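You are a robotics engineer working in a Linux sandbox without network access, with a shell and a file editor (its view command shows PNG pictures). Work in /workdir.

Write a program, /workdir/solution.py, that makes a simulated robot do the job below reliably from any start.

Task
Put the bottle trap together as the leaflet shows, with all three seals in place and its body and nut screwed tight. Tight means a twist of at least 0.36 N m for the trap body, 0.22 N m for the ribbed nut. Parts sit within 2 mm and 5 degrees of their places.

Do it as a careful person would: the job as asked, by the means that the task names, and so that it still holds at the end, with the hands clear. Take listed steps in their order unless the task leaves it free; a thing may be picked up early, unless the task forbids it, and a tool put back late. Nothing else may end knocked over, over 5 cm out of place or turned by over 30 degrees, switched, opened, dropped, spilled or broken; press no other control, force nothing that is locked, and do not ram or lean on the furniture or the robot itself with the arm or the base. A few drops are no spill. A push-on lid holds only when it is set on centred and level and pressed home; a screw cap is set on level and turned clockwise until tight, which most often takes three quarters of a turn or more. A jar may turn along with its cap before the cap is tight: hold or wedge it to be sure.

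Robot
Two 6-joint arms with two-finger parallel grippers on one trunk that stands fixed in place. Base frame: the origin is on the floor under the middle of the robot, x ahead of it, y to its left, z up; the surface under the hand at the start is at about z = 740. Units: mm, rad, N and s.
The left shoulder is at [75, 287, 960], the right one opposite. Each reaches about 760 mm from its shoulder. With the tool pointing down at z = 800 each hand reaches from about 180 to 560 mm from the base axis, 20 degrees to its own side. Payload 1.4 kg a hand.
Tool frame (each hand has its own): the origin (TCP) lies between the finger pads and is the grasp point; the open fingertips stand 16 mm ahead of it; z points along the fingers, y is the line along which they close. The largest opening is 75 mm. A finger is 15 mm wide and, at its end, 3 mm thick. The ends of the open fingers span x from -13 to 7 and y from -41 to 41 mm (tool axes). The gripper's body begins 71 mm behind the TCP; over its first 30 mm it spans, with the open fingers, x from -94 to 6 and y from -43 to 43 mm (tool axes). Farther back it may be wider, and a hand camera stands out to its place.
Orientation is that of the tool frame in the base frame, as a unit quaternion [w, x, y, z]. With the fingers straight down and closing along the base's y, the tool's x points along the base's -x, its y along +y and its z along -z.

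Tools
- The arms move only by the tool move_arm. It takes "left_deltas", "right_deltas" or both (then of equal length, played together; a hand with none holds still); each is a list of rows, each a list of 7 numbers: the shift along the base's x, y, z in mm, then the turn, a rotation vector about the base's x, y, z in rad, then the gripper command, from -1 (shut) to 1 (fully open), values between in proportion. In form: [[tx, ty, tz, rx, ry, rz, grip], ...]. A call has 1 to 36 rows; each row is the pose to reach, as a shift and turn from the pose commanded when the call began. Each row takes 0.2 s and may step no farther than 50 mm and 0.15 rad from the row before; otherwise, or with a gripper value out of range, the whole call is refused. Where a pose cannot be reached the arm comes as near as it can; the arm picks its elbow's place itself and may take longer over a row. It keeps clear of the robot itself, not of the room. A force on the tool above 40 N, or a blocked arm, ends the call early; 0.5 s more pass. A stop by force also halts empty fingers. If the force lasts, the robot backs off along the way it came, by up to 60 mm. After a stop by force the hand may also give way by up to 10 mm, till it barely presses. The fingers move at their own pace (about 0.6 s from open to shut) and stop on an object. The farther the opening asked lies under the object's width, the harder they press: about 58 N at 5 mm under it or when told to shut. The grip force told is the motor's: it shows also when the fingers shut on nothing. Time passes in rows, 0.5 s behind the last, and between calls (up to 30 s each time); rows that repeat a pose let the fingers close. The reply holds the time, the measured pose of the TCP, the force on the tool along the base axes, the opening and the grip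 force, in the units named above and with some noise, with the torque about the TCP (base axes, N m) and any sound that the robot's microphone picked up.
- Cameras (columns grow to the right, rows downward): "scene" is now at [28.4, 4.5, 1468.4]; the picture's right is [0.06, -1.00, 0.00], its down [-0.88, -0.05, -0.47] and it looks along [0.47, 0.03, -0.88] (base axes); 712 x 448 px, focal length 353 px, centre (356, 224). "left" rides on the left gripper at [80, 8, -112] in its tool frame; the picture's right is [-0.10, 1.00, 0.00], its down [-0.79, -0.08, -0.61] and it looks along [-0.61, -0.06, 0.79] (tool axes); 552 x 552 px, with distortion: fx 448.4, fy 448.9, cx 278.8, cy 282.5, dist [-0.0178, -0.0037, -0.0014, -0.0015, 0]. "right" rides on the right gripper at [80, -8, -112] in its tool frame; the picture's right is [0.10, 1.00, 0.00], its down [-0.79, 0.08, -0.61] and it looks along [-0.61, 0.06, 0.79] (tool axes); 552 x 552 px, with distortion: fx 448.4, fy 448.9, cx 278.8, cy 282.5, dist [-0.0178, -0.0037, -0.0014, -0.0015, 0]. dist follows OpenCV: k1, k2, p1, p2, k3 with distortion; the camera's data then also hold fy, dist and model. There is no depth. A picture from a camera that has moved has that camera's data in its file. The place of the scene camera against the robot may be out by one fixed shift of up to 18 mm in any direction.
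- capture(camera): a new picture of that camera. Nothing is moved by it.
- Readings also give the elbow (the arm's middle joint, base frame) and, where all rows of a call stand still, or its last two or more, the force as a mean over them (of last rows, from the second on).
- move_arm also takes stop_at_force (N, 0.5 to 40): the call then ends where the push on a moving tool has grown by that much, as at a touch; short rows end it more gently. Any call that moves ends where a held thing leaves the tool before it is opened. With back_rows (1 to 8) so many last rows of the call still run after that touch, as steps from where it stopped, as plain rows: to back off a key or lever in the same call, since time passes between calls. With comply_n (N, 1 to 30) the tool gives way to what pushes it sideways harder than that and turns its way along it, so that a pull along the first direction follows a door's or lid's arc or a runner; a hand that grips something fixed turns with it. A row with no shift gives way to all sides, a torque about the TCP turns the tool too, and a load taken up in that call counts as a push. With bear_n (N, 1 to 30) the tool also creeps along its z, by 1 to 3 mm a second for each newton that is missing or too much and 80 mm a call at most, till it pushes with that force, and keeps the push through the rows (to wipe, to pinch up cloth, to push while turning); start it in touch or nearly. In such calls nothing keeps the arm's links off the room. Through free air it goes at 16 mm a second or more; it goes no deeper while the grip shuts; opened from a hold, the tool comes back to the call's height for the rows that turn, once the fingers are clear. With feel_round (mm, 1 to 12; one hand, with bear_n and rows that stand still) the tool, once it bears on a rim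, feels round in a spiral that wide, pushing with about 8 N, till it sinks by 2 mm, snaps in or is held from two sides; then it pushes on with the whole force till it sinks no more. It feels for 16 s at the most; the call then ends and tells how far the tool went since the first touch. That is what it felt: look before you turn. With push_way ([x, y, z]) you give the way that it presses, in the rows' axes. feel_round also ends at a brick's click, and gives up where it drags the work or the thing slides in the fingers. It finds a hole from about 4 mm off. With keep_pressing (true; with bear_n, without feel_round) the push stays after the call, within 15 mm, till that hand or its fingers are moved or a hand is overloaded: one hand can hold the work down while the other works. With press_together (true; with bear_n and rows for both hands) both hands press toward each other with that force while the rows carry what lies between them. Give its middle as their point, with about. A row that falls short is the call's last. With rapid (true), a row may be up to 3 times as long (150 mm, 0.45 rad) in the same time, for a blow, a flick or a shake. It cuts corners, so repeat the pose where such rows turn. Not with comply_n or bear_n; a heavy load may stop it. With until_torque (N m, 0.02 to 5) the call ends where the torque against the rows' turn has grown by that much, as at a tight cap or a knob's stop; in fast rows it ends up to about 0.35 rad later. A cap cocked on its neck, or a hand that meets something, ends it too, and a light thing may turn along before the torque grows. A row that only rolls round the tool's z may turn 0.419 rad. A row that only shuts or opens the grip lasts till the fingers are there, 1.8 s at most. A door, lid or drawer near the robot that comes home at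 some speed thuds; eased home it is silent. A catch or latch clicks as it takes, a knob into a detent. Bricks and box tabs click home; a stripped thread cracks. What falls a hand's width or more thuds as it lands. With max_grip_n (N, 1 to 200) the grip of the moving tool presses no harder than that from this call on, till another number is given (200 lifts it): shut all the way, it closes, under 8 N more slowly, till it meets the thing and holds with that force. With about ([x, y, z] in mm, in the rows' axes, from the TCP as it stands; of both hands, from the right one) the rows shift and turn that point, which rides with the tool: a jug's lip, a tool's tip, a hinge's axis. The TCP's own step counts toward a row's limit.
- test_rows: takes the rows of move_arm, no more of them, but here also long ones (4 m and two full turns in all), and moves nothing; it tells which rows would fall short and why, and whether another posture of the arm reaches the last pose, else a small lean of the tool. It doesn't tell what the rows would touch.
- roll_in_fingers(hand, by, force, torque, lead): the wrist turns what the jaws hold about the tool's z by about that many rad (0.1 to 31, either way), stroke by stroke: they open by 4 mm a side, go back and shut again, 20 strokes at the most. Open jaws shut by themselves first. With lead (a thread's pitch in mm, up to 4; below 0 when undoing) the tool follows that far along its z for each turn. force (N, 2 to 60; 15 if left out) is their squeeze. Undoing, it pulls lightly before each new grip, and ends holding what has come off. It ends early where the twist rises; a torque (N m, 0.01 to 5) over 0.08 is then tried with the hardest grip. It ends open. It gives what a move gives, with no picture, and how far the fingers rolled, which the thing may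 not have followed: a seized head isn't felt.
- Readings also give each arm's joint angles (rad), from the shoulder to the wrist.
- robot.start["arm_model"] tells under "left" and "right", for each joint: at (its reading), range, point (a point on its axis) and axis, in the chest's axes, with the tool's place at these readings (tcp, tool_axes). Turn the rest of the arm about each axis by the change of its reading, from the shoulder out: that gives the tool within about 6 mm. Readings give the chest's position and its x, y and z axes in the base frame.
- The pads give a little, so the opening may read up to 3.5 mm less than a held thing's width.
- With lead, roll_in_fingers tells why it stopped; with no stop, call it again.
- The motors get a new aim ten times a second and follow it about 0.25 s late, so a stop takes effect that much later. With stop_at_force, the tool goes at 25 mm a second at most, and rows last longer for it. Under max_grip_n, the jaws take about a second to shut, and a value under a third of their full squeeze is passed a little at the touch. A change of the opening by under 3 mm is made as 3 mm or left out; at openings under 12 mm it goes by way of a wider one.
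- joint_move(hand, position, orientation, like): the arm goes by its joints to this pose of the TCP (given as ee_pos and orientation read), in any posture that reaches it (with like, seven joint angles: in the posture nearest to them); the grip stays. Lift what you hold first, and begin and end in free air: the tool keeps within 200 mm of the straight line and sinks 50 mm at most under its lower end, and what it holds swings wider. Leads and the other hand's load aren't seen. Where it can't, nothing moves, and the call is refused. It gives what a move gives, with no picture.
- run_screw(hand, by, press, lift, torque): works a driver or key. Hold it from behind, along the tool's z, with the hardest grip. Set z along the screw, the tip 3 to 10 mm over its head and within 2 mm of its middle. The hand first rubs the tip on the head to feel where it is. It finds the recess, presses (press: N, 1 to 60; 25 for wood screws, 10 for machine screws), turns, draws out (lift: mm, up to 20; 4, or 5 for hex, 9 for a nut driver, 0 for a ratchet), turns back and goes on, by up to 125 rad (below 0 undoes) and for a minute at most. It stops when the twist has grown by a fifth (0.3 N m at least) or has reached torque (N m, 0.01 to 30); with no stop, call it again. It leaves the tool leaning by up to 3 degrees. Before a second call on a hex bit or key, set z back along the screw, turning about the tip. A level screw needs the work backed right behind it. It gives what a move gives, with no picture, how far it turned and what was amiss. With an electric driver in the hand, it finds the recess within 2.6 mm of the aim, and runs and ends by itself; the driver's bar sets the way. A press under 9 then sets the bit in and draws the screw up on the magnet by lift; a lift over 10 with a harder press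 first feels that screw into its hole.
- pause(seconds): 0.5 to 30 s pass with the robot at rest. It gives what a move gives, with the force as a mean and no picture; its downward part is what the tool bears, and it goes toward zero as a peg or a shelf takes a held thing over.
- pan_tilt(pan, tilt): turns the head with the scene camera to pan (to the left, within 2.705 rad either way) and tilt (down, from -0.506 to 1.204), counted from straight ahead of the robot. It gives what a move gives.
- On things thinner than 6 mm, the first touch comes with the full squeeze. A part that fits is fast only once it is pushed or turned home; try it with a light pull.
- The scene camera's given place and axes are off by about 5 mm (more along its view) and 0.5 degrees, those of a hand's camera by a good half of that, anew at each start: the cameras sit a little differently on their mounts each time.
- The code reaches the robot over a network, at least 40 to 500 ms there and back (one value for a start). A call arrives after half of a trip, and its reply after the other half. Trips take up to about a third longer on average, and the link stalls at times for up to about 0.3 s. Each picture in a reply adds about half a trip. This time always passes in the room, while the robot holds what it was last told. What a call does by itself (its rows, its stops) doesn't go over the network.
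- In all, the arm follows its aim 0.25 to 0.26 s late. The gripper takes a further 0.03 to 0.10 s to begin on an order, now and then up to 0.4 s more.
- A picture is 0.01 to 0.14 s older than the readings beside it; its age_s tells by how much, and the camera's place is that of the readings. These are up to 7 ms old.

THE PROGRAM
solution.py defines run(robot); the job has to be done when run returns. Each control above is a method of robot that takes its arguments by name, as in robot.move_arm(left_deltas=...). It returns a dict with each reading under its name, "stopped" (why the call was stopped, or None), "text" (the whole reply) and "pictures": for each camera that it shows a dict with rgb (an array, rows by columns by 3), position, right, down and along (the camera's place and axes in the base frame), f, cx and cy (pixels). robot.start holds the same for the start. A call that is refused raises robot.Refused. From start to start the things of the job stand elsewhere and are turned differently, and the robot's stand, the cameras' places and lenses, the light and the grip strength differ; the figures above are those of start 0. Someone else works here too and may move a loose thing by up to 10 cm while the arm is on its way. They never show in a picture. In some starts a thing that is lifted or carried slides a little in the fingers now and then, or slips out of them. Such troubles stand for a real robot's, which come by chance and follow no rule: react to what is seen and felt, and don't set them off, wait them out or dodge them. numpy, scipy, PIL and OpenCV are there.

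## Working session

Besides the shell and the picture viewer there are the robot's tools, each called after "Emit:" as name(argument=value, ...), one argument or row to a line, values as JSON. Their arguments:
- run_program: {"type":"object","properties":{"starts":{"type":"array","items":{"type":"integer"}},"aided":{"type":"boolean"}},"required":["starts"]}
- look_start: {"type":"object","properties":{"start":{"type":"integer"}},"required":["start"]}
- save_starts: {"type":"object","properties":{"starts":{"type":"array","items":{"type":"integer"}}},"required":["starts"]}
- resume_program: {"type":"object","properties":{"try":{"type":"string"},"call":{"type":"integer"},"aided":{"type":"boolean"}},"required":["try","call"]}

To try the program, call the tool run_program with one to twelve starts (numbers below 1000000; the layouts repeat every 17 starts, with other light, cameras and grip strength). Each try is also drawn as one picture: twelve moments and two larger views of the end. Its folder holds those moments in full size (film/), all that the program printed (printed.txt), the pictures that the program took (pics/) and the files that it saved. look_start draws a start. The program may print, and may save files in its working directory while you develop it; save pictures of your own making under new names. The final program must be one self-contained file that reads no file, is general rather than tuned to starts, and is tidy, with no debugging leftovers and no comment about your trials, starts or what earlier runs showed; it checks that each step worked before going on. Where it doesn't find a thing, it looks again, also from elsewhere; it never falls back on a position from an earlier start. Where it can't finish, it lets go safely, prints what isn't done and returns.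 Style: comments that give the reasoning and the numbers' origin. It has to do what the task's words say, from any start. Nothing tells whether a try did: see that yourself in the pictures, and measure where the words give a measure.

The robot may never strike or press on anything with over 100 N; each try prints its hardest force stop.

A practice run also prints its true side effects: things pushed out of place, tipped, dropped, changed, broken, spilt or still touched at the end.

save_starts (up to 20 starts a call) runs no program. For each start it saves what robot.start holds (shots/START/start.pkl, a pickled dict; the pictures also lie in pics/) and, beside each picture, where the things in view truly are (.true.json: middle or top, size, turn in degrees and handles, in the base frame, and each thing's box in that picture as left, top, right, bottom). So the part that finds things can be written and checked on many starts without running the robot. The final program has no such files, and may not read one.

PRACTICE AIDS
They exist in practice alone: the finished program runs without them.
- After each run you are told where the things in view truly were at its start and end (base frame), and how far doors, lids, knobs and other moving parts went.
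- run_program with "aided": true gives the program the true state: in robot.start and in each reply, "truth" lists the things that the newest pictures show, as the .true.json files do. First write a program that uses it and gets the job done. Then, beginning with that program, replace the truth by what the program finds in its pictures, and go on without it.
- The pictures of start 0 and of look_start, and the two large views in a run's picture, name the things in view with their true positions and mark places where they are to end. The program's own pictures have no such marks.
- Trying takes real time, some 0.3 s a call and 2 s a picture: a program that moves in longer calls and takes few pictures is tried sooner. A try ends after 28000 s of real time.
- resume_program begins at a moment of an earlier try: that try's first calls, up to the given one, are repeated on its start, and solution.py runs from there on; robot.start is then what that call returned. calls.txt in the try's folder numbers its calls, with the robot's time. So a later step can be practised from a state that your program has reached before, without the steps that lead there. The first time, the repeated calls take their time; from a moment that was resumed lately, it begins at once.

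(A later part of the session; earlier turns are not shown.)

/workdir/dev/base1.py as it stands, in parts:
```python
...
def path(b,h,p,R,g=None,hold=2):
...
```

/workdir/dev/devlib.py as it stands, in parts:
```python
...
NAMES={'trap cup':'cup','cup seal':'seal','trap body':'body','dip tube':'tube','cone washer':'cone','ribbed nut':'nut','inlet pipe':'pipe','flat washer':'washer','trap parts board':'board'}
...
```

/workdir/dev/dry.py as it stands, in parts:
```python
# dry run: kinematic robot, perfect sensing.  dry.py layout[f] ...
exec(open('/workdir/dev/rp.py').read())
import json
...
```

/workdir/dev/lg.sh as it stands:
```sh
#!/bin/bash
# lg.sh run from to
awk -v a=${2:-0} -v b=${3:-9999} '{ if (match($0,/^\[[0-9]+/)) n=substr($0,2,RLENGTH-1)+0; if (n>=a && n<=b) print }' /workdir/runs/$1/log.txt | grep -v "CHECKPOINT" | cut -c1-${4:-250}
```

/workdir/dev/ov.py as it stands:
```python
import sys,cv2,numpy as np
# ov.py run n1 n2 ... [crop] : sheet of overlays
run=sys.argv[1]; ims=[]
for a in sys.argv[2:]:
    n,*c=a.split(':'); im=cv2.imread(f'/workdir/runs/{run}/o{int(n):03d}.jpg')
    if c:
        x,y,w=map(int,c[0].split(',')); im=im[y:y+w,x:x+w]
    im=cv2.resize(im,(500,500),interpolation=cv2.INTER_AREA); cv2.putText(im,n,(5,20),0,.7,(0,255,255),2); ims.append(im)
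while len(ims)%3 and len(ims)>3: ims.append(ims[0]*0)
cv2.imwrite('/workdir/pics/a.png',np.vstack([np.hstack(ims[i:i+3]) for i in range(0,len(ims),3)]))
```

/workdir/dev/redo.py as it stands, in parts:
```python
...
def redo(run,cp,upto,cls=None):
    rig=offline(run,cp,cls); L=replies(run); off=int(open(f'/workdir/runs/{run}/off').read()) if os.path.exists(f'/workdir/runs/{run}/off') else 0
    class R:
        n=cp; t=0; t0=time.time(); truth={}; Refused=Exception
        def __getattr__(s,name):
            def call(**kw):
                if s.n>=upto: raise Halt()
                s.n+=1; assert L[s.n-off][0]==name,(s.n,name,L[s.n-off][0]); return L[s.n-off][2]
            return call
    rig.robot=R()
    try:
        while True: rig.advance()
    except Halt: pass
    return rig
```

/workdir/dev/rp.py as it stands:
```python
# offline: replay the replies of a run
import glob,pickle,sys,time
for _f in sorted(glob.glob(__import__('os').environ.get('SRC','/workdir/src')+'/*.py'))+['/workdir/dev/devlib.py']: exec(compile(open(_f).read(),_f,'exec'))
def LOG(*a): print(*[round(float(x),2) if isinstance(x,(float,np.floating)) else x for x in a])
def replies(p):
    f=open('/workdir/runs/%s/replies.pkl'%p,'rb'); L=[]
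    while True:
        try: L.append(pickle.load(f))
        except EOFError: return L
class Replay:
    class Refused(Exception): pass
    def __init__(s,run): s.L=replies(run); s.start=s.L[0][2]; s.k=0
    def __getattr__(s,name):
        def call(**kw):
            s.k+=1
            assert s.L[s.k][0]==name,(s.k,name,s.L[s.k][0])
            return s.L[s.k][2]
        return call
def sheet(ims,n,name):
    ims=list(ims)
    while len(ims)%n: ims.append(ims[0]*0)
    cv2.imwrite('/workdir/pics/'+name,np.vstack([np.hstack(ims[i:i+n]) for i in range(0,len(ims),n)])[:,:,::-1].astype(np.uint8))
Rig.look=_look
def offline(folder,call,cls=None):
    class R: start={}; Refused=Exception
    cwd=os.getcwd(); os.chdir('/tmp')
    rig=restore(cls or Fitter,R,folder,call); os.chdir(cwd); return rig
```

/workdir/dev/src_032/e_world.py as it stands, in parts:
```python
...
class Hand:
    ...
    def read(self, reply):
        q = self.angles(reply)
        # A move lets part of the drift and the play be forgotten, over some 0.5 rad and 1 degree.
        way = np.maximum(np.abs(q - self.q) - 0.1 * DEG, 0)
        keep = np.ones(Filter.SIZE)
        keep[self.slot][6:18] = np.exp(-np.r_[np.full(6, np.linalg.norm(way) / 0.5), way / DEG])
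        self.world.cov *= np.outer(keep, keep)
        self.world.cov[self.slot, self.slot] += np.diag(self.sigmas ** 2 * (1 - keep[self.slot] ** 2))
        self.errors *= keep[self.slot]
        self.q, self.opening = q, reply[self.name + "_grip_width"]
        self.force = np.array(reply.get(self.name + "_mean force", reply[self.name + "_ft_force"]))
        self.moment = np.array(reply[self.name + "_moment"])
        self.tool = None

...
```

```bash
cd /workdir; for r in 34 37; do echo "#### $r"; grep -n "TROUBLE" runs/032_start$r/log.txt | cut -c1-150; done; dev/lg.sh 032_start37 60 211 200 | grep -v "wind\|TRUTH"
```

```text
#### 34
148:[242 433/650] TROUBLE Stuck('a straight move leaves the reach of the arm') False
173:[294 566/904] TROUBLE Refused('row 1 steps farther than a row can; nothing moved') False
194:[320 615/988] TROUBLE Stuck('a straight move leaves the reach of the arm') False
198:[321 616/989] TROUBLE Stuck('no way to take the pipe to its place') False
202:[322 618/990] TROUBLE Stuck('no way to take the pipe to its place') False
208:[323 620/992] TROUBLE Stuck('no way to take the pipe to its place') False
212:[324 621/993] TROUBLE Stuck('no way to take the pipe to its place') False
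#### 37
77:[142 267/402] TROUBLE Stuck('the body could not be centred') False
100:[192 334/499] TROUBLE Stuck('the body could not be centred') False
104:[199 348/520] TROUBLE Refused('row 1 steps farther than a row can; nothing moved') False
110:[201 350/523] TROUBLE Refused('row 1 steps farther than a row can; nothing moved') False
114:[203 352/525] TROUBLE Refused('row 1 steps farther than a row can; nothing moved') False
119:[209 361/541] TROUBLE Refused('row 1 steps farther than a row can; nothing moved') False
125:[211 363/544] TROUBLE Refused('row 1 steps farther than a row can; nothing moved') False
[66 156/255] looks [('cup', [0.52, 0.59]), ('seal', [0.81, 0.89])]
[66 156/255] align seal [ 1.   0.2 31.6] [1.  0.2] [-0.2  0.1]
[69 159/260] looks [('cup', [0.51, 0.56]), ('seal', [0.8, 0.89])]
[69 159/260] align seal [ 0.8  0.1 31.5] [0.8 0. ] [-0.1  0.1]
[74 164/268] looks [('cup', [0.53, 0.56]), ('seal', [0.83, 0.9])]
[74 164/268] align seal [ 0.  -0.1 32.7] [ 0.  -0.1] [ 0.1 -0.2]
[79 171/274] looks [('cup', [0.63, 0.74]), ('seal', [0.71, 0.91])]
[79 171/274] seat seal 0.91 [-0.2 -0.  -1. ] [1.8 0.9]
[79 171/274] plan body 1.0 right tilt 45.0
[82 178/279] close in body 0.52
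[84 181/282] close in body 0.52
[88 188/287] clasp body 43.5 50.1
[90 190/291] held body 0.53 [ 0.3 -0.6  0.4 -0.3 -0.1 -0.5]
[90 190/291] carry body 1.0
[94 201/311] looks [('cup', [0.68, 0.83]), ('body', [0.6, 0.58])]
[94 201/311] align body [ 2.4 -0.  87.9] [2.5 0.9] [-0.1 -1.3]
[101 211/326] looks [('cup', [0.0, 0.97]), ('body', [0.57, 0.6])]
[101 211/326] align body [ 0.5  0.7 68.7] [0.4 1.1] [ 0.1 -0.4]
[107 220/337] wide cup 0.42 0.65 [ 1.7  1.1  2.1  1.2 -0.9  0.6]
[108 220/339] looks [('cup', [0.65, 0.0]), ('body', [0.58, 0.6])]
[108 220/339] align body [-6.1 -5.8 71.3] [-5.7 -5.4] [-0.5 -0.5]
[114 229/351] wide cup 0.37 0.56 [ 2.7  3.3 -0.2  0.9 -1.  -8.4]
[115 229/353] looks [('cup', [0.56, 0.0]), ('body', [0.62, 0.6])]
[115 229/353] align body [-4.1 -6.1 71.3] [-4.3 -6.1] [0.3 0. ]
[121 239/364] wide cup 0.4 0.52 [ 2.3  4.6 -0.6  2.9 -1.3  9.2]
[122 239/366] looks [('cup', [0.52, 0.0]), ('body', [0.61, 0.58])]
[122 239/366] align body [-4.5 -4.9 70.4] [-4.3 -4.8] [-0.3 -0.1]
[129 248/379] looks [('cup', [0.0, 0.97]), ('body', [0.64, 0.59])]
[129 248/379] align body [ 0.5  1.6 72. ] [0.3 1.9] [ 0.3 -0.4]
[135 256/388] wide cup 0.44 0.64 [  2.2   0.4   2.3  -0.3   0.8 -38.7]
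[136 256/390] looks [('cup', [0.64, 0.0]), ('body', [0.65, 0.59])]
[136 256/390] align body [-3.7 -3.  68.7] [-3.4 -2.8] [-0.4 -0.4]
[142 267/402] TROUBLE Stuck('the body could not be centred') False
[143 268/404] carry body 1.0
[147 272/412] looks [('cup', [0.0, 0.0]), ('body', [0.64, 0.57])]
[147 272/412] align body [ 1.   4.  86.6] [1.  3.9] [0. 0.]
[152 280/421] wide cup 0.43 0.68 [  0.6  -0.    2.6   1.5   0.8 -11.8]
[153 280/424] looks [('cup', [0.68, 0.0]), ('body', [0.6, 0.59])]
[153 280/424] align body [-5.5 -5.2 70.9] [-5.5 -5. ] [ 0.1 -0.2]
[159 289/435] wide cup 0.42 0.67 [ 2.1  2.4  1.6  1.3 -1.1 16.5]
[160 289/437] looks [('cup', [0.67, 0.0]), ('body', [0.6, 0.59])]
[160 289/437] align body [-6.3 -6.2 71.4] [-6.2 -5.9] [-0.2 -0.4]
[167 299/450] looks [('cup', [0.0, 0.97]), ('body', [0.64, 0.6])]
[167 299/450] align body [ 0.2  1.6 70.4] [0.1 1.7] [ 0.1 -0.2]
[173 307/461] wide cup 0.41 0.67 [ 2.5  1.7  1.7  0.2  0.1 12.2]
[174 307/463] looks [('cup', [0.67, 0.0]), ('body', [0.62, 0.59])]
[174 307/463] align body [-6.4 -3.9 70.5] [-6.2 -3.8] [-0.2 -0.2]
[178 313/470] wide cup 0.42 0.74 [ 1.1  0.6  2.4  1.  -1.  -7.7]
[179 313/473] looks [('cup', [0.74, 0.0]), ('body', [0.6, 0.59])]
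[179 313/473] align body [-6.2 -6.4 71. ] [-6.2 -6.3] [-0.  -0.2]
[185 322/484] wide cup 0.4 0.73 [ 1.3  1.3  2.9  0.7 -0.1 30.1]
[186 322/487] looks [('cup', [0.73, 0.0]), ('body', [0.64, 0.58])]
[186 322/487] align body [-7.8 -4.  70.8] [-7.8 -3.7] [-0.  -0.4]
[192 334/499] TROUBLE Stuck('the body could not be centred') False
[193 335/501] carry body 1.0
[199 348/520] TROUBLE Refused('row 1 steps farther than a row can; nothing moved') False
[200 350/522] carry body 1.0
[201 350/523] TROUBLE Refused('row 1 steps farther than a row can; nothing moved') False
[202 352/525] carry body 1.0
[203 352/525] TROUBLE Refused('row 1 steps farther than a row can; nothing moved') False
[204 354/527] carry body 1.0
[206 355/531] wide body 0.43 0.68 [-0.4  4.3 -0.4  8.5  1.6 -6.5]
[209 361/541] TROUBLE Refused('row 1 steps farther than a row can; nothing moved') False
[210 363/543] carry body 0.82
[211 363/544] TROUBLE Refused('row 1 steps farther than a row can; nothing moved') False
Traceback (most recent call last):
  File "solution.py", line 2302, in guarded
    try: f(*a,**k)
         ~^^^^^^^^
  File "solution.py", line 2299, in job
    rig.work(); print('undone',rig.undone())
    ~~~~~~~~^^
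  File "solution.py", line 2193, in work
    in_a_row = 0 if self.attempt(self.advance) else in_a_row + 1
                    ~~~~~~~~~~~~^^^^^^^^^^^^^^
  File "solution.py", line 2296, in attempt
    if self.troubles>self.most: raise SystemExit('too many troubles')
                                ^^^^^^^^^^^^^^^^^^^^^^^^^^^^^^^^^^^^^
SystemExit: too many troubles
```

```bash
cd /workdir; dev/lg.sh 032_start34 285 330 260 | grep -v "wind"
```

```text
[289 548/865] looks [('cup', [0.58, 0.57]), ('nut', [None, 0.0])]
[291 559/886] clasp nut 53.0 57.8
   TEXT 293 ['stopped in row 8 (left hand): the torque grew by the amount asked; the commanded pose is now the measured one']
[294 566/904] TROUBLE Refused('row 1 steps farther than a row can; nothing moved') False
[294 566/904] TRUTH cup [405, -70, 903] t52 @293; seal [400, -59, 914] t52 @293; tube [387, -36, 932] t52 @293; cone [369, 0, 964] t52 @293; pipe [275, -123, 760] t84 @293; washer [403, -133, 761] t0 @293; body [385, -37, 950] t52 @293; nut [370, -2, 963] t52 
   TEXT 296 ['stopped in row 2 (left hand): the torque grew by the amount asked; the commanded pose is now the measured one']
[303 577/924] tight nut [ 0.1  0.2 39.4]
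[305 577/928] looks [('cup', [0.7, 0.72]), ('nut', [None, 0.58])]
[305 577/928] home nut [ 0.1 -0.2 35.6]
[305 577/928] TRUTH cup [408, -67, 900] t52 @305; seal [403, -55, 911] t52 @305; tube [392, -32, 929] t51 @305; cone [374, 5, 962] t52 @305; pipe [275, -123, 760] t84 @305; washer [403, -133, 761] t0 @305; body [390, -33, 947] t52 @305; nut [375, 2, 961] t52 @
[305 577/933] site [437.1  16.8 777. ] [131.2] 12 18 2.87
[305 577/933] carry nut 0.8
[314 601/975] set down nut 0.6 [   0.3    6.2    0.3    1.4   -5.  -176.4]
[314 601/975] TRUTH cup [428, 21, 777] t0 @314; seal [428, 22, 794] t0 @314; tube [428, 21, 825] t0 @314; cone [428, 21, 877] t0 @314; pipe [275, -123, 760] t84 @314; washer [403, -133, 761] t0 @314; body [428, 35, 836] t0 @314; nut [428, 21, 875] t0 @314;
[314 601/979] relay pipe -5.93 0.65 left [465.9 250.9 765.2] [-0.8  0.6  0. ]
[316 609/983] close in pipe 0.76
[318 611/986] close in pipe 0.7
[320 615/988] clasp pipe 30.5 28.1
[320 615/988] TROUBLE Stuck('a straight move leaves the reach of the arm') False
[320 615/988] TRUTH cup [428, 21, 777] t0 @320; seal [428, 22, 794] t0 @320; tube [428, 21, 825] t0 @320; cone [428, 21, 877] t0 @320; pipe [274, -123, 761] t84 @320; washer [403, -133, 761] t0 @320; body [428, 35, 836] t0 @320; nut [428, 21, 875] t0 @320;
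[321 616/989] carry pipe -1.54
[321 616/989] TROUBLE Stuck('no way to take the pipe to its place') False
[321 616/989] TRUTH cup [428, 21, 777] t0 @321; seal [428, 22, 794] t0 @321; tube [428, 21, 825] t0 @321; cone [428, 21, 877] t0 @321; pipe [275, -123, 761] t84 @321; washer [403, -133, 761] t0 @321; body [428, 35, 836] t0 @321; nut [428, 21, 875] t0 @321;
[322 618/990] carry pipe -0.27
[322 618/990] TROUBLE Stuck('no way to take the pipe to its place') False
[322 618/990] TRUTH cup [428, 21, 777] t0 @322; seal [428, 22, 794] t0 @322; tube [428, 21, 825] t0 @322; cone [428, 21, 877] t0 @322; pipe [275, -123, 761] t84 @322; washer [403, -133, 761] t0 @322; body [428, 35, 836] t0 @322; nut [428, 21, 875] t0 @322;
[323 620/992] TRUTH cup [428, 21, 777] t0 @323; seal [428, 22, 794] t0 @323; tube [428, 21, 825] t0 @323; cone [428, 21, 877] t0 @323; pipe [274, -123, 761] t84 @323; washer [403, -133, 761] t0 @323; body [428, 35, 836] t0 @323; nut [428, 21, 875] t0 @323;
[323 620/992] carry pipe -1.67
[323 620/992] TROUBLE Stuck('no way to take the pipe to its place') False
[323 620/992] TRUTH cup [428, 21, 777] t0 @323; seal [428, 22, 794] t0 @323; tube [428, 21, 825] t0 @323; cone [428, 21, 877] t0 @323; pipe [274, -123, 761] t84 @323; washer [403, -133, 761] t0 @323; body [428, 35, 836] t0 @323; nut [428, 21, 875] t0 @323;
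[324 621/993] carry pipe -1.67
[324 621/993] TROUBLE Stuck('no way to take the pipe to its place') False
[324 621/993] TRUTH cup [428, 21, 777] t0 @324; seal [428, 22, 794] t0 @324; tube [428, 21, 825] t0 @324; cone [428, 21, 877] t0 @324; pipe [274, -123, 761] t84 @324; washer [403, -133, 761] t0 @324; body [428, 35, 836] t0 @324; nut [428, 21, 875] t0 @324;
Traceback (most recent call last):
  File "solution.py", line 2302, in guarded
    try: f(*a,**k)
         ~^^^^^^^^
  File "solution.py", line 2299, in job
    rig.work(); print('undone',rig.undone())
    ~~~~~~~~^^
  File "solution.py", line 2193, in work
    in_a_row = 0 if self.attempt(self.advance) else in_a_row + 1
                    ~~~~~~~~~~~~^^^^^^^^^^^^^^
  File "solution.py", line 2296, in attempt
    if self.troubles>self.most: raise SystemExit('too many troubles')
                                ^^^^^^^^^^^^^^^^^^^^^^^^^^^^^^^^^^^^^
SystemExit: too many troubles
```

```bash
cd /workdir; python dev/ov.py 032_start37 93 94 100 101 107 108; dev/lg.sh 032_start37 0 60 200 | grep -v "wind\|TRUTH" | tail -22; grep -n "" runs/032_start37/calls.txt | sed -n 92,110p | cut -c1-220
```

```text
[21 66/151] snapshot [-209.1  186.6    1.7] 260 16 left
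[21 66/156] found tube 0.58 [-207.7  184.7    4.6] [10.   0.7  0.3] [(0.42, 'tube'), (0.41, 'pipe'), (0.37, 'pipe')]
[23 71/160] snapshot [ 274.6 -191.6   15. ] 370 13 right
[25 74/162] snapshot [113.8 -71.6  15. ] 370 8 right
[27 78/168] snapshot [  95.8 -190.6    6.3] 260 6 right
[27 78/168] found pipe 0.65 [  95.9 -190.7    6.6] [-10.   -0.    0.1] [(0.48, 'pipe'), (0.37, 'pipe')]
[27 78/175] site [396.3  61.4 777. ] [97.1] 2 17 6.48
[27 78/176] plan cup 1.0 right tilt 0.0
[30 92/184] close in cup 0.6
[33 97/188] close in cup 0.56
[35 101/191] clasp cup 58.8 19.5
[37 102/194] held cup 0.48 [-0.3  0.9  4.   0.2 -0.7 -4.6]
[37 102/194] carry cup 1.0
[45 118/213] set down cup 0.57 [  -0.9    0.5   -0.8    0.     0.2 -163.2]
[45 118/213] plan seal 1.0 left tilt 15.0
[48 129/221] close in seal 0.88
[50 132/225] close in seal 0.86
[53 138/229] clasp seal 2.8 21.9
[55 140/232] held seal 0.92 [ 0.2 -0.5  1.6 -0.2  2.3  0.1]
[55 140/232] carry seal 1.0
[59 147/244] looks [('cup', [0.59, 0.59]), ('seal', [0.91, 0.92])]
[59 147/244] align seal [ 0.3 -0.  50. ] [ 0.3 -0. ] [-0.  -0.1]
92:92 201.4 s move_arm
93:93 201.6 s capture
94:94 202.7 s capture
95:95 204.9 s move_arm
96:96 206.4 s move_arm
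97:97 208.0 s move_arm
98:98 209.7 s move_arm
99:99 211.4 s move_arm
100:100 211.6 s capture
101:101 212.2 s capture
102:102 213.9 s move_arm
103:103 215.4 s move_arm
104:104 217.0 s move_arm
105:105 218.5 s move_arm
106:106 220.0 s move_arm
107:107 220.2 s capture
108:108 221.0 s capture
109:109 223.1 s move_arm
110:110 224.9 s move_arm
```

View /workdir/pics/a.png

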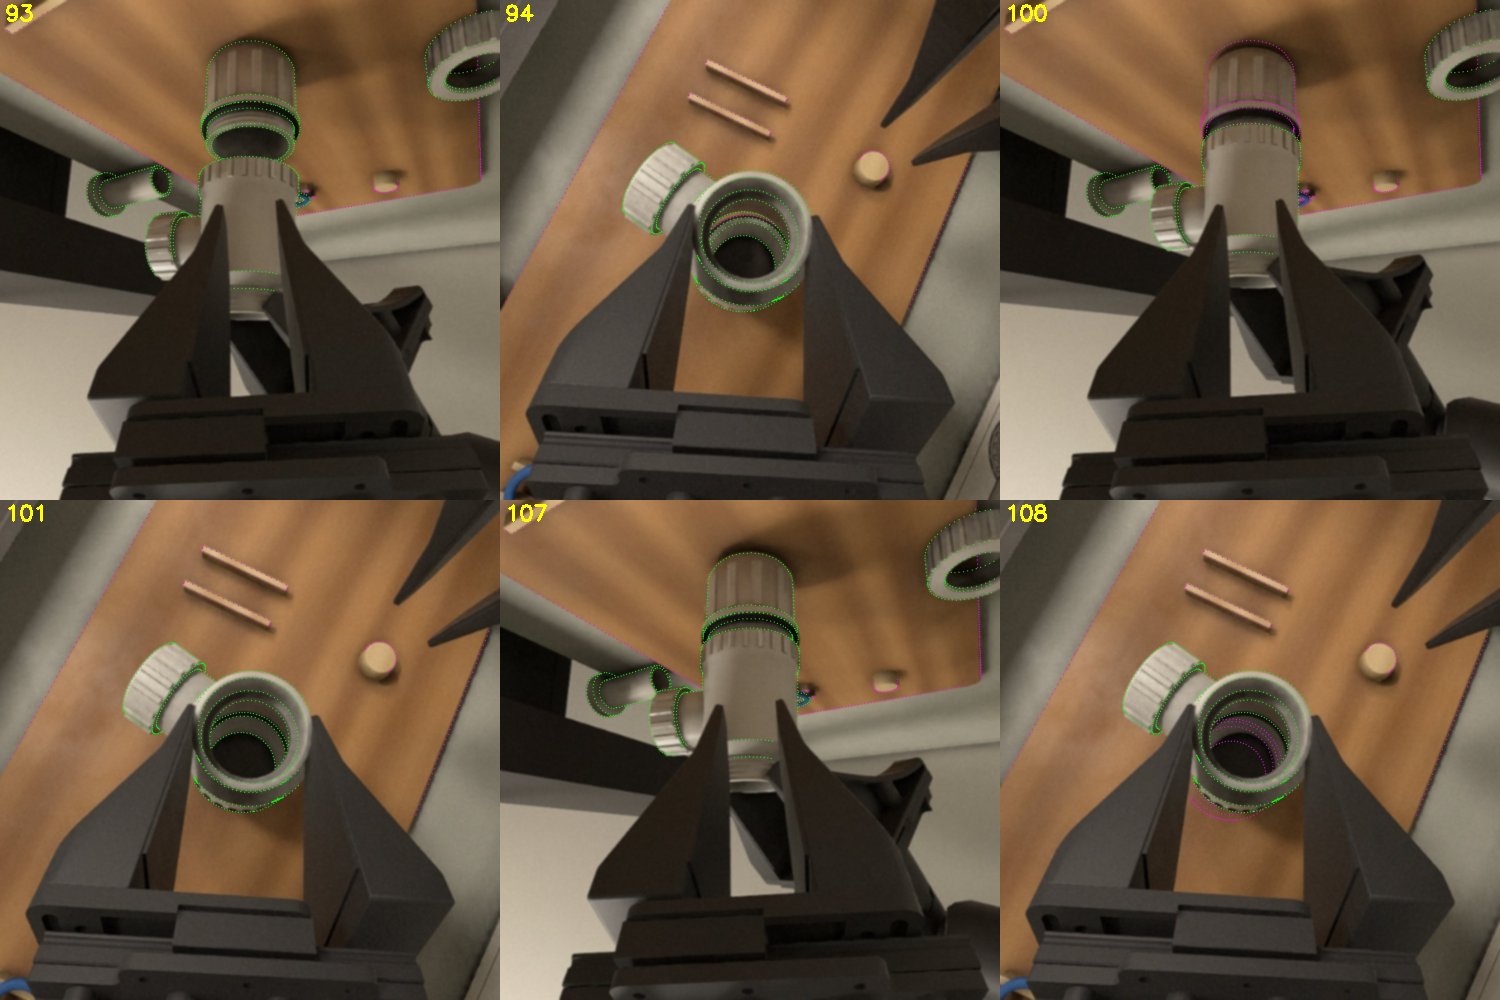

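```bash
cd /workdir; cat > dev/tr.py <<'E'
exec(open('/workdir/dev/rp.py').read())
# tr.py run from to names
run=sys.argv[1]; a,b=int(sys.argv[2]),int(sys.argv[3]); L=replies(run); off=int(open(f'/workdir/runs/{run}/off').read()) if os.path.exists(f'/workdir/runs/{run}/off') else 0
for n in range(a,b+1):
    name,kw,r=L[n-off]; T={NAMES[t['name']]:t for t in r.get('truth',[]) if t['name'] in NAMES}
    s=' '.join('%s %s t%s y%s;'%(k,T[k]['centre'],T[k]['tilt'],T[k]['yaw']) for k in sys.argv[4:] if k in T)
    h=[k[:-7] for k in kw if k.endswith('_deltas')]
    print(n,name,kw.get('camera',''),*['%s %d %s F%s w%s'%(x,len(kw[x+'_deltas']),r[x+'_ee_pos'],r[x+'_ft_force'],r[x+'_grip_width']) for x in h],s)
E
python dev/tr.py 032_start37 88 125 cup body | cut -c1-230
```

```text
88 move_arm  right 1 [511.6, 86.4, 800.7] F[0.2, -0.1, 0.9] w43.5 cup [404.0, 61.0, 777.0] t0 y-68.0; body [545.0, 108.0, 773.0] t90 y-18.0;
89 move_arm  right 5 [508.3, 83.6, 816.8] F[0.6, 0.7, -2.1] w43.5 cup [404.0, 61.0, 777.0] t0 y-68.0; body [541.0, 105.0, 787.0] t89 y-18.0;
90 capture right cup [404.0, 61.0, 777.0] t0 y-68.0; body [541.0, 105.0, 787.0] t89 y-18.0;
91 move_arm  right 25 [394.2, 64.2, 916.8] F[-0.2, 0.7, -0.2] w43.5 cup [404.0, 61.0, 777.0] t0 y-68.0; body [389.0, 62.0, 865.0] t1 y170.0;
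92 move_arm  left 18 [449.0, 135.7, 888.3] F[-3.0, -0.5, -1.0] w19.0 cup [404.0, 61.0, 777.0] t0 y-68.0; body [389.0, 62.0, 865.0] t1 y170.0;
93 capture left cup [404.0, 61.0, 777.0] t0 y-68.0; body [389.0, 62.0, 865.0] t1 y170.0;
94 capture right cup [404.0, 61.0, 777.0] t0 y-68.0; body [389.0, 62.0, 865.0] t1 y170.0;
95 move_arm  right 4 [396.4, 64.3, 898.2] F[-0.8, 0.4, 0.3] w43.5 cup [404.0, 61.0, 777.0] t0 y-68.0; body [391.0, 63.0, 846.0] t1 y170.0;
96 move_arm  right 4 [396.5, 62.7, 897.0] F[-4.5, -2.0, 0.5] w43.5 cup [404.0, 61.0, 777.0] t0 y-68.0; body [391.0, 61.0, 846.0] t0 y170.0;
97 move_arm  right 4 [396.2, 63.1, 896.3] F[1.5, -0.1, 0.0] w43.5 cup [404.0, 59.0, 779.0] t0 y-68.0; body [391.0, 61.0, 844.0] t0 y170.0;
98 move_arm  right 5 [396.1, 62.1, 896.8] F[-1.0, -0.6, -1.6] w43.5 cup [403.0, 58.0, 780.0] t0 y-68.0; body [390.0, 61.0, 845.0] t0 y170.0;
99 move_arm  right 5 [396.0, 62.8, 897.5] F[-0.8, -0.9, -0.7] w43.5 cup [404.0, 59.0, 780.0] t0 y-68.0; body [391.0, 61.0, 846.0] t0 y170.0;
100 capture left cup [404.0, 59.0, 780.0] t0 y-68.0; body [391.0, 61.0, 846.0] t0 y170.0;
101 capture right cup [404.0, 59.0, 780.0] t0 y-68.0; body [391.0, 61.0, 846.0] t0 y170.0;
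102 move_arm  right 2 [395.8, 62.4, 898.1] F[-2.3, -0.3, -1.8] w43.5 cup [403.0, 58.0, 781.0] t0 y-68.0; body [390.0, 61.0, 846.0] t0 y170.0;
103 move_arm  right 4 [395.7, 62.3, 898.6] F[-0.9, 0.3, -0.3] w43.5 cup [403.0, 58.0, 782.0] t0 y-68.0; body [390.0, 61.0, 847.0] t0 y170.0;
104 move_arm  right 4 [395.3, 63.0, 899.2] F[-0.7, 0.1, -1.4] w43.5 cup [403.0, 59.0, 782.0] t0 y-68.0; body [390.0, 61.0, 847.0] t0 y170.0;
105 move_arm  right 4 [396.4, 62.6, 900.0] F[-1.4, -0.3, -0.9] w43.5 cup [403.0, 59.0, 783.0] t0 y-68.0; body [390.0, 62.0, 848.0] t0 y170.0;
106 move_arm  right 4 [396.3, 62.4, 899.9] F[-0.8, 0.9, -0.6] w43.5 cup [403.0, 59.0, 783.0] t0 y-68.0; body [390.0, 61.0, 848.0] t0 y170.0;
107 capture left cup [403.0, 59.0, 783.0] t0 y-68.0; body [390.0, 61.0, 848.0] t0 y170.0;
108 capture right cup [403.0, 59.0, 783.0] t0 y-68.0; body [390.0, 61.0, 848.0] t0 y170.0;
109 move_arm  right 3 [391.2, 54.4, 896.3] F[4.9, 2.5, -2.1] w43.5 cup [397.0, 51.0, 779.0] t0 y-68.0; body [385.0, 53.0, 844.0] t0 y170.0;
110 move_arm  right 5 [391.3, 54.0, 899.8] F[-5.3, -0.4, -0.7] w43.5 cup [399.0, 52.0, 783.0] t0 y-68.0; body [385.0, 54.0, 848.0] t0 y170.0;
111 move_arm  right 4 [390.8, 53.3, 898.1] F[0.6, 1.3, -0.4] w43.5 cup [398.0, 51.0, 781.0] t0 y-68.0; body [385.0, 53.0, 847.0] t0 y170.0;
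112 move_arm  right 4 [391.2, 53.8, 898.4] F[-2.4, -1.1, 0.1] w43.5 cup [398.0, 51.0, 782.0] t0 y-69.0; body [385.0, 53.0, 847.0] t0 y170.0;
113 move_arm  right 4 [391.8, 54.4, 899.8] F[0.3, 1.1, -0.2] w43.5 cup [400.0, 52.0, 783.0] t1 y-68.0; body [387.0, 54.0, 848.0] t1 y170.0;
114 capture left cup [400.0, 52.0, 783.0] t1 y-68.0; body [386.0, 54.0, 848.0] t1 y170.0;
115 capture right cup [400.0, 52.0, 783.0] t1 y-68.0; body [386.0, 54.0, 848.0] t1 y170.0;
116 move_arm  right 3 [387.6, 47.2, 895.5] F[2.5, 1.8, -1.4] w43.5 cup [394.0, 44.0, 778.0] t1 y-68.0; body [381.0, 47.0, 844.0] t1 y170.0;
117 move_arm  right 5 [388.3, 47.6, 898.9] F[-2.5, -0.5, -0.3] w43.5 cup [395.0, 45.0, 783.0] t0 y-68.0; body [382.0, 47.0, 848.0] t0 y170.0;
118 move_arm  right 4 [386.8, 47.8, 897.4] F[-0.1, 0.1, -1.7] w43.5 cup [394.0, 44.0, 780.0] t0 y-68.0; body [381.0, 46.0, 846.0] t0 y170.0;
119 move_arm  right 4 [387.7, 47.0, 899.7] F[-1.7, -0.3, -0.6] w43.5 cup [395.0, 44.0, 783.0] t0 y-68.0; body [382.0, 46.0, 849.0] t0 y170.0;
120 move_arm  right 4 [388.4, 47.3, 898.6] F[1.0, 0.5, -0.5] w43.5 cup [396.0, 44.0, 782.0] t0 y-69.0; body [383.0, 46.0, 848.0] t0 y170.0;
121 capture left cup [396.0, 44.0, 782.0] t0 y-69.0; body [383.0, 46.0, 848.0] t0 y170.0;
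122 capture right cup [396.0, 44.0, 782.0] t0 y-69.0; body [383.0, 46.0, 847.0] t0 y170.0;
123 move_arm  right 2 [385.8, 41.3, 897.1] F[4.6, 1.8, -1.3] w43.5 cup [392.0, 39.0, 780.0] t0 y-69.0; body [379.0, 41.0, 845.0] t0 y170.0;
124 move_arm  right 4 [383.0, 40.1, 897.3] F[-1.2, 0.2, -0.7] w43.5 cup [390.0, 38.0, 781.0] t0 y-69.0; body [377.0, 40.0, 846.0] t0 y170.0;
125 move_arm  right 4 [385.3, 40.8, 900.7] F[1.1, 1.2, 0.9] w43.5 cup [393.0, 38.0, 784.0] t0 y-69.0; body [379.0, 40.0, 850.0] t0 y170.0;
```

```bash
cd /workdir; dev/lg.sh 032_start44 0 30 150 | grep -v "wind\|TRUTH" | head -20;  dev/lg.sh 032_start44 370 480 200 | grep -v "wind\|TRUTH"; echo; dev/lg.sh 032_start48 330 650 170 | grep -v "wind\|TRUTH" | awk 'NR<75'
```

```text
[7 9/11] TROUBLE Stuck('the board and its leaflet were not found') False
[14 18/22] TROUBLE Stuck('the board and its leaflet were not found') False
[21 26/30] TROUBLE Stuck('the board and its leaflet were not found') False
[28 36/40] snapshot [-277.2  -79.4   15. ] 370 197 left
[30 46/70] snapshot [-37.4 -37.7  15. ] 370 144 left
[30 46/98] found washer 0.9 [199.6 -48.    6.6] [ 0.   0.2 10. ] [(0.88, 'cone'), (0.79, 'seal'), (0.68, 'nut')]
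[30 46/98] found cone 0.88 [107.5 -48.4   9.3] [-0.   0.3 10. ] [(0.79, 'seal'), (0.68, 'nut'), (0.65, 'tube')]
[370 784/1130] looks [('body', [0.58, None]), ('pipe', [0.68, 0.58])]
[370 784/1130] align pipe [ 5.7 -1.6 89.9] [ 6.1 -2.1] [-0.6  0.7]
[377 794/1149] looks [('body', [0.57, None]), ('pipe', [0.68, 0.56])]
[377 794/1149] align pipe [ 4.3 -1.3 89.9] [ 4.6 -1.8] [-0.3  0.6]
[384 804/1168] looks [('body', [0.58, None]), ('pipe', [0.66, 0.58])]
[384 804/1168] align pipe [ 4.2 -1.  89.6] [ 4.5 -1.6] [-0.5  0.8]
[390 817/1184] TROUBLE Stuck('the pipe could not be centred') False
[391 818/1185] carry pipe 1.0
[395 821/1190] looks [('body', [0.59, None]), ('pipe', [0.71, 0.61])]
[395 821/1190] align pipe [  5.6  -3.  103.5] [ 6.3 -3.7] [-1.  1.]
[402 832/1205] looks [('body', [0.59, None]), ('pipe', [0.71, 0.57])]
[402 832/1205] align pipe [ 3.7 -1.3 89.7] [ 4.6 -1.6] [-1.2  0.5]
[409 842/1220] looks [('body', [0.59, None]), ('pipe', [0.7, 0.59])]
[409 842/1220] align pipe [ 5.2 -2.  89.8] [ 6.  -2.6] [-1.   0.8]
[416 851/1233] looks [('body', [0.61, None]), ('pipe', [0.7, 0.61])]
[416 851/1233] align pipe [ 3.1 -1.7 89.5] [ 3.5 -2.4] [-0.7  0.9]
[423 861/1247] looks [('body', [0.6, None]), ('pipe', [0.69, 0.61])]
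[423 861/1247] align pipe [ 4.2 -2.4 89.8] [ 4.6 -3.1] [-0.6  1. ]
[430 871/1262] looks [('body', [0.6, None]), ('pipe', [0.68, 0.59])]
[430 871/1262] align pipe [ 5.3 -1.3 89.9] [ 5.8 -1.9] [-0.7  0.8]
[437 881/1276] looks [('body', [0.59, None]), ('pipe', [0.69, 0.59])]
[437 881/1276] align pipe [ 4.4 -1.3 89.9] [ 5.  -1.8] [-0.9  0.6]
[443 893/1287] TROUBLE Stuck('the pipe could not be centred') False
[444 895/1288] carry pipe 1.0
[452 906/1300] set down pipe 0.68 [ -2.8  -0.   -0.6  -0.3   0.2 -71.6]
[452 906/1306] site [456.2 -40.1 776.5] [105.2] 18 18 3.09
[452 906/1307] plan pipe 1.0 left tilt 30.0
[454 915/1310] close in pipe 0.68
[456 917/1312] close in pipe 0.62
[461 927/1317] clasp pipe 46.6 28.5
[463 928/1320] held pipe 0.57 [ 0.2  1.9  0.9  0.7 -0.3 10.7]
[463 928/1320] carry pipe 1.0
[467 934/1328] looks [('body', [0.58, None]), ('pipe', [0.74, 0.6])]
[467 934/1328] align pipe [ -0.7  -2.3 107.7] [-1.  -2.8] [0.5 0.7]
[474 944/1341] looks [('body', [0.57, None]), ('pipe', [0.69, 0.55])]
[474 944/1341] align pipe [ 5.8 -1.2 89.9] [ 6.4 -1.9] [-0.9  1. ]

[338 675/992] set down nut 0.57 [ -1.1  -0.3  -0.7   0.1   0.2 -50.2]
[338 675/992] plan pipe 1.0 right tilt 30.0
[340 679/995] close in pipe 0.71
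[342 681/997] close in pipe 0.69
[345 687/1001] clasp pipe 46.8 25.9
[347 688/1004] held pipe 0.62 [ 0.4  0.1 -1.3 -0.3 -0.7  1. ]
[347 688/1004] carry pipe 1.0
[352 701/1018] looks [('body', [0.79, None]), ('pipe', [0.62, 0.62])]
[352 701/1018] align pipe [  3.9   0.9 107.3] [3.4 0.5] [0.7 0.6]
[359 710/1028] looks [('body', [0.78, None]), ('pipe', [0.66, 0.61])]
[359 710/1028] align pipe [-0.9  1.  95.3] [-1.3  1. ] [0.6 0. ]
[366 718/1037] looks [('body', [0.79, None]), ('pipe', [0.64, 0.62])]
[366 718/1037] align pipe [-1.1  1.1 99.2] [-1.3  1.1] [ 0.3 -0. ]
[373 726/1046] looks [('body', [0.79, None]), ('pipe', [0.63, 0.63])]
[373 726/1046] align pipe [-0.8 -0.3 96.3] [-1.1 -0.4] [0.3 0.1]
[380 734/1055] looks [('body', [0.79, None]), ('pipe', [0.64, 0.61])]
[380 734/1055] align pipe [-0.1  0.9 98.5] [-0.3  1. ] [ 0.2 -0.1]
[387 742/1064] looks [('body', [0.78, None]), ('pipe', [0.62, 0.62])]
[387 742/1064] align pipe [-0.9  1.1 99.3] [-1.   1.3] [ 0.2 -0.2]
[394 749/1073] looks [('body', [0.78, None]), ('pipe', [0.66, 0.62])]
[394 749/1073] align pipe [-1.   1.2 97.8] [-1.1  1.3] [ 0.2 -0.1]
[400 758/1080] TROUBLE Stuck('the pipe could not be centred') False
[401 760/1081] carry pipe 1.0
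[405 762/1086] looks [('body', [0.78, None]), ('pipe', [0.62, 0.61])]
[405 762/1086] align pipe [ -1.1   0.7 113.7] [-1.   0.5] [-0.2  0.2]
[412 771/1095] looks [('body', [0.8, None]), ('pipe', [0.63, 0.63])]
[412 771/1095] align pipe [-0.1  0.7 97.2] [-0.4  0.6] [0.4 0.2]
[419 779/1104] looks [('body', [0.79, None]), ('pipe', [0.65, 0.61])]
[419 779/1104] align pipe [ 0.6  0.1 96.1] [ 0.4 -0. ] [0.2 0.2]
[426 787/1114] looks [('body', [0.78, None]), ('pipe', [0.64, 0.61])]
[426 787/1114] align pipe [-1.8  0.4 97.7] [-2.   0.3] [0.3 0.2]
[433 795/1125] looks [('body', [0.78, None]), ('pipe', [0.62, 0.62])]
[433 795/1125] align pipe [-0.6  1.4 98.7] [-0.7  1.5] [ 0.2 -0.2]
[440 803/1135] looks [('body', [0.78, None]), ('pipe', [0.63, 0.63])]
[440 803/1135] align pipe [-0.1  1.  98.7] [-0.2  0.9] [0.2 0.2]
[447 811/1145] looks [('body', [0.79, None]), ('pipe', [0.65, 0.61])]
[447 811/1145] align pipe [-0.2  2.  99.9] [-0.2  2.1] [ 0.1 -0.2]
[453 820/1154] TROUBLE Stuck('the pipe could not be centred') False
[454 822/1156] carry pipe 1.0
[463 836/1171] set down pipe 0.0 [ 3.1  5.6 11.9  0.2  0.2 81.3]
[463 836/1171] TROUBLE Stuck('the pipe is not where it was') False
[467 844/1177] snapshot [-177.6  -98.6   15. ] 370 44 left
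[469 847/1179] snapshot [-214.   -54.2   39.9] 260 14 left
[469 847/1180] found pipe 0.75 [-214.   -54.4   40.2] [-0.1  0.  10. ] [(0.36, 'pipe'), (0.31, 'pipe')]
[469 847/1183] site [373.6  35.5 777.6] [149.5] 17 17 3.11
[469 847/1183] plan pipe 1.0 left tilt 15.0
[471 854/1187] close in pipe 0.74
[473 856/1189] close in pipe 0.74
[475 860/1191] clasp pipe 46.8 26.5
[477 861/1194] held pipe 0.71 [ 0.5 -0.2  0.1 -0.4 -0.  -0.2]
[477 861/1194] carry pipe 1.0
[481 868/1202] looks [('body', [0.69, 0.73]), ('pipe', [0.58, 0.69])]
[481 868/1202] align pipe [  1.1  -0.4 113. ] [ 0.9 -0.9] [0.3 0.7]
[485 873/1207] looks [('body', [0.72, 0.65]), ('pipe', [0.64, 0.67])]
[485 873/1207] align pipe [-0.2  0.3 93.2] [-0.2  0.2] [0.  0.2]
[486 876/1209] lower pipe 81.0 [-0.2 -0.2 81.6] [ 1.7 -0.9  0.4]
[487 878/1211] lower pipe 68.7 [-0.  -0.3 69.9] [ 2.2 -1.3  1.3]
[492 882/1217] looks [('body', [0.71, 0.71]), ('pipe', [0.62, 0.69])]
[492 882/1217] seat pipe 0.69 [ 0.7 -0.4 -0.1] [0.8 0.1]
[492 882/1217] plan washer 1.0 right tilt 30.0
[494 888/1221] close in washer 0.87
[496 891/1223] close in washer 0.82
[502 901/1228] clasp washer 5.2 54.6
[504 902/1231] held washer 0.88 [-0.5 -0.7  0.  -0.3 -1.   1.1]
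[504 902/1231] carry washer 1.0
[509 912/1242] looks [('pipe', [0.71, 0.71]), ('washer', [0.9, 0.85])]
[509 912/1242] align washer [ 1.7  4.3 64. ] [1.7 4.2] [0.4 0.9]
[516 922/1251] looks [('pipe', [0.71, 0.63]), ('washer', [0.76, 0.77])]
[516 922/1251] align washer [-0.6  1.4 49.3] [-0.6  1.4] [0.1 0.3]
[523 929/1259] looks [('pipe', [0.7, 0.62]), ('washer', [0.85, 0.78])]
[523 929/1259] align washer [-1.2  0.9 50.1] [-1.3  0.9] [0.4 0.2]
[530 937/1268] looks [('pipe', [0.69, 0.59]), ('washer', [0.84, 0.76])]
[530 937/1268] align washer [-0.2  1.3 51.4] [-0.2  1.3] [0.1 0.2]
[537 945/1276] looks [('pipe', [0.7, 0.61]), ('washer', [0.87, 0.76])]
```

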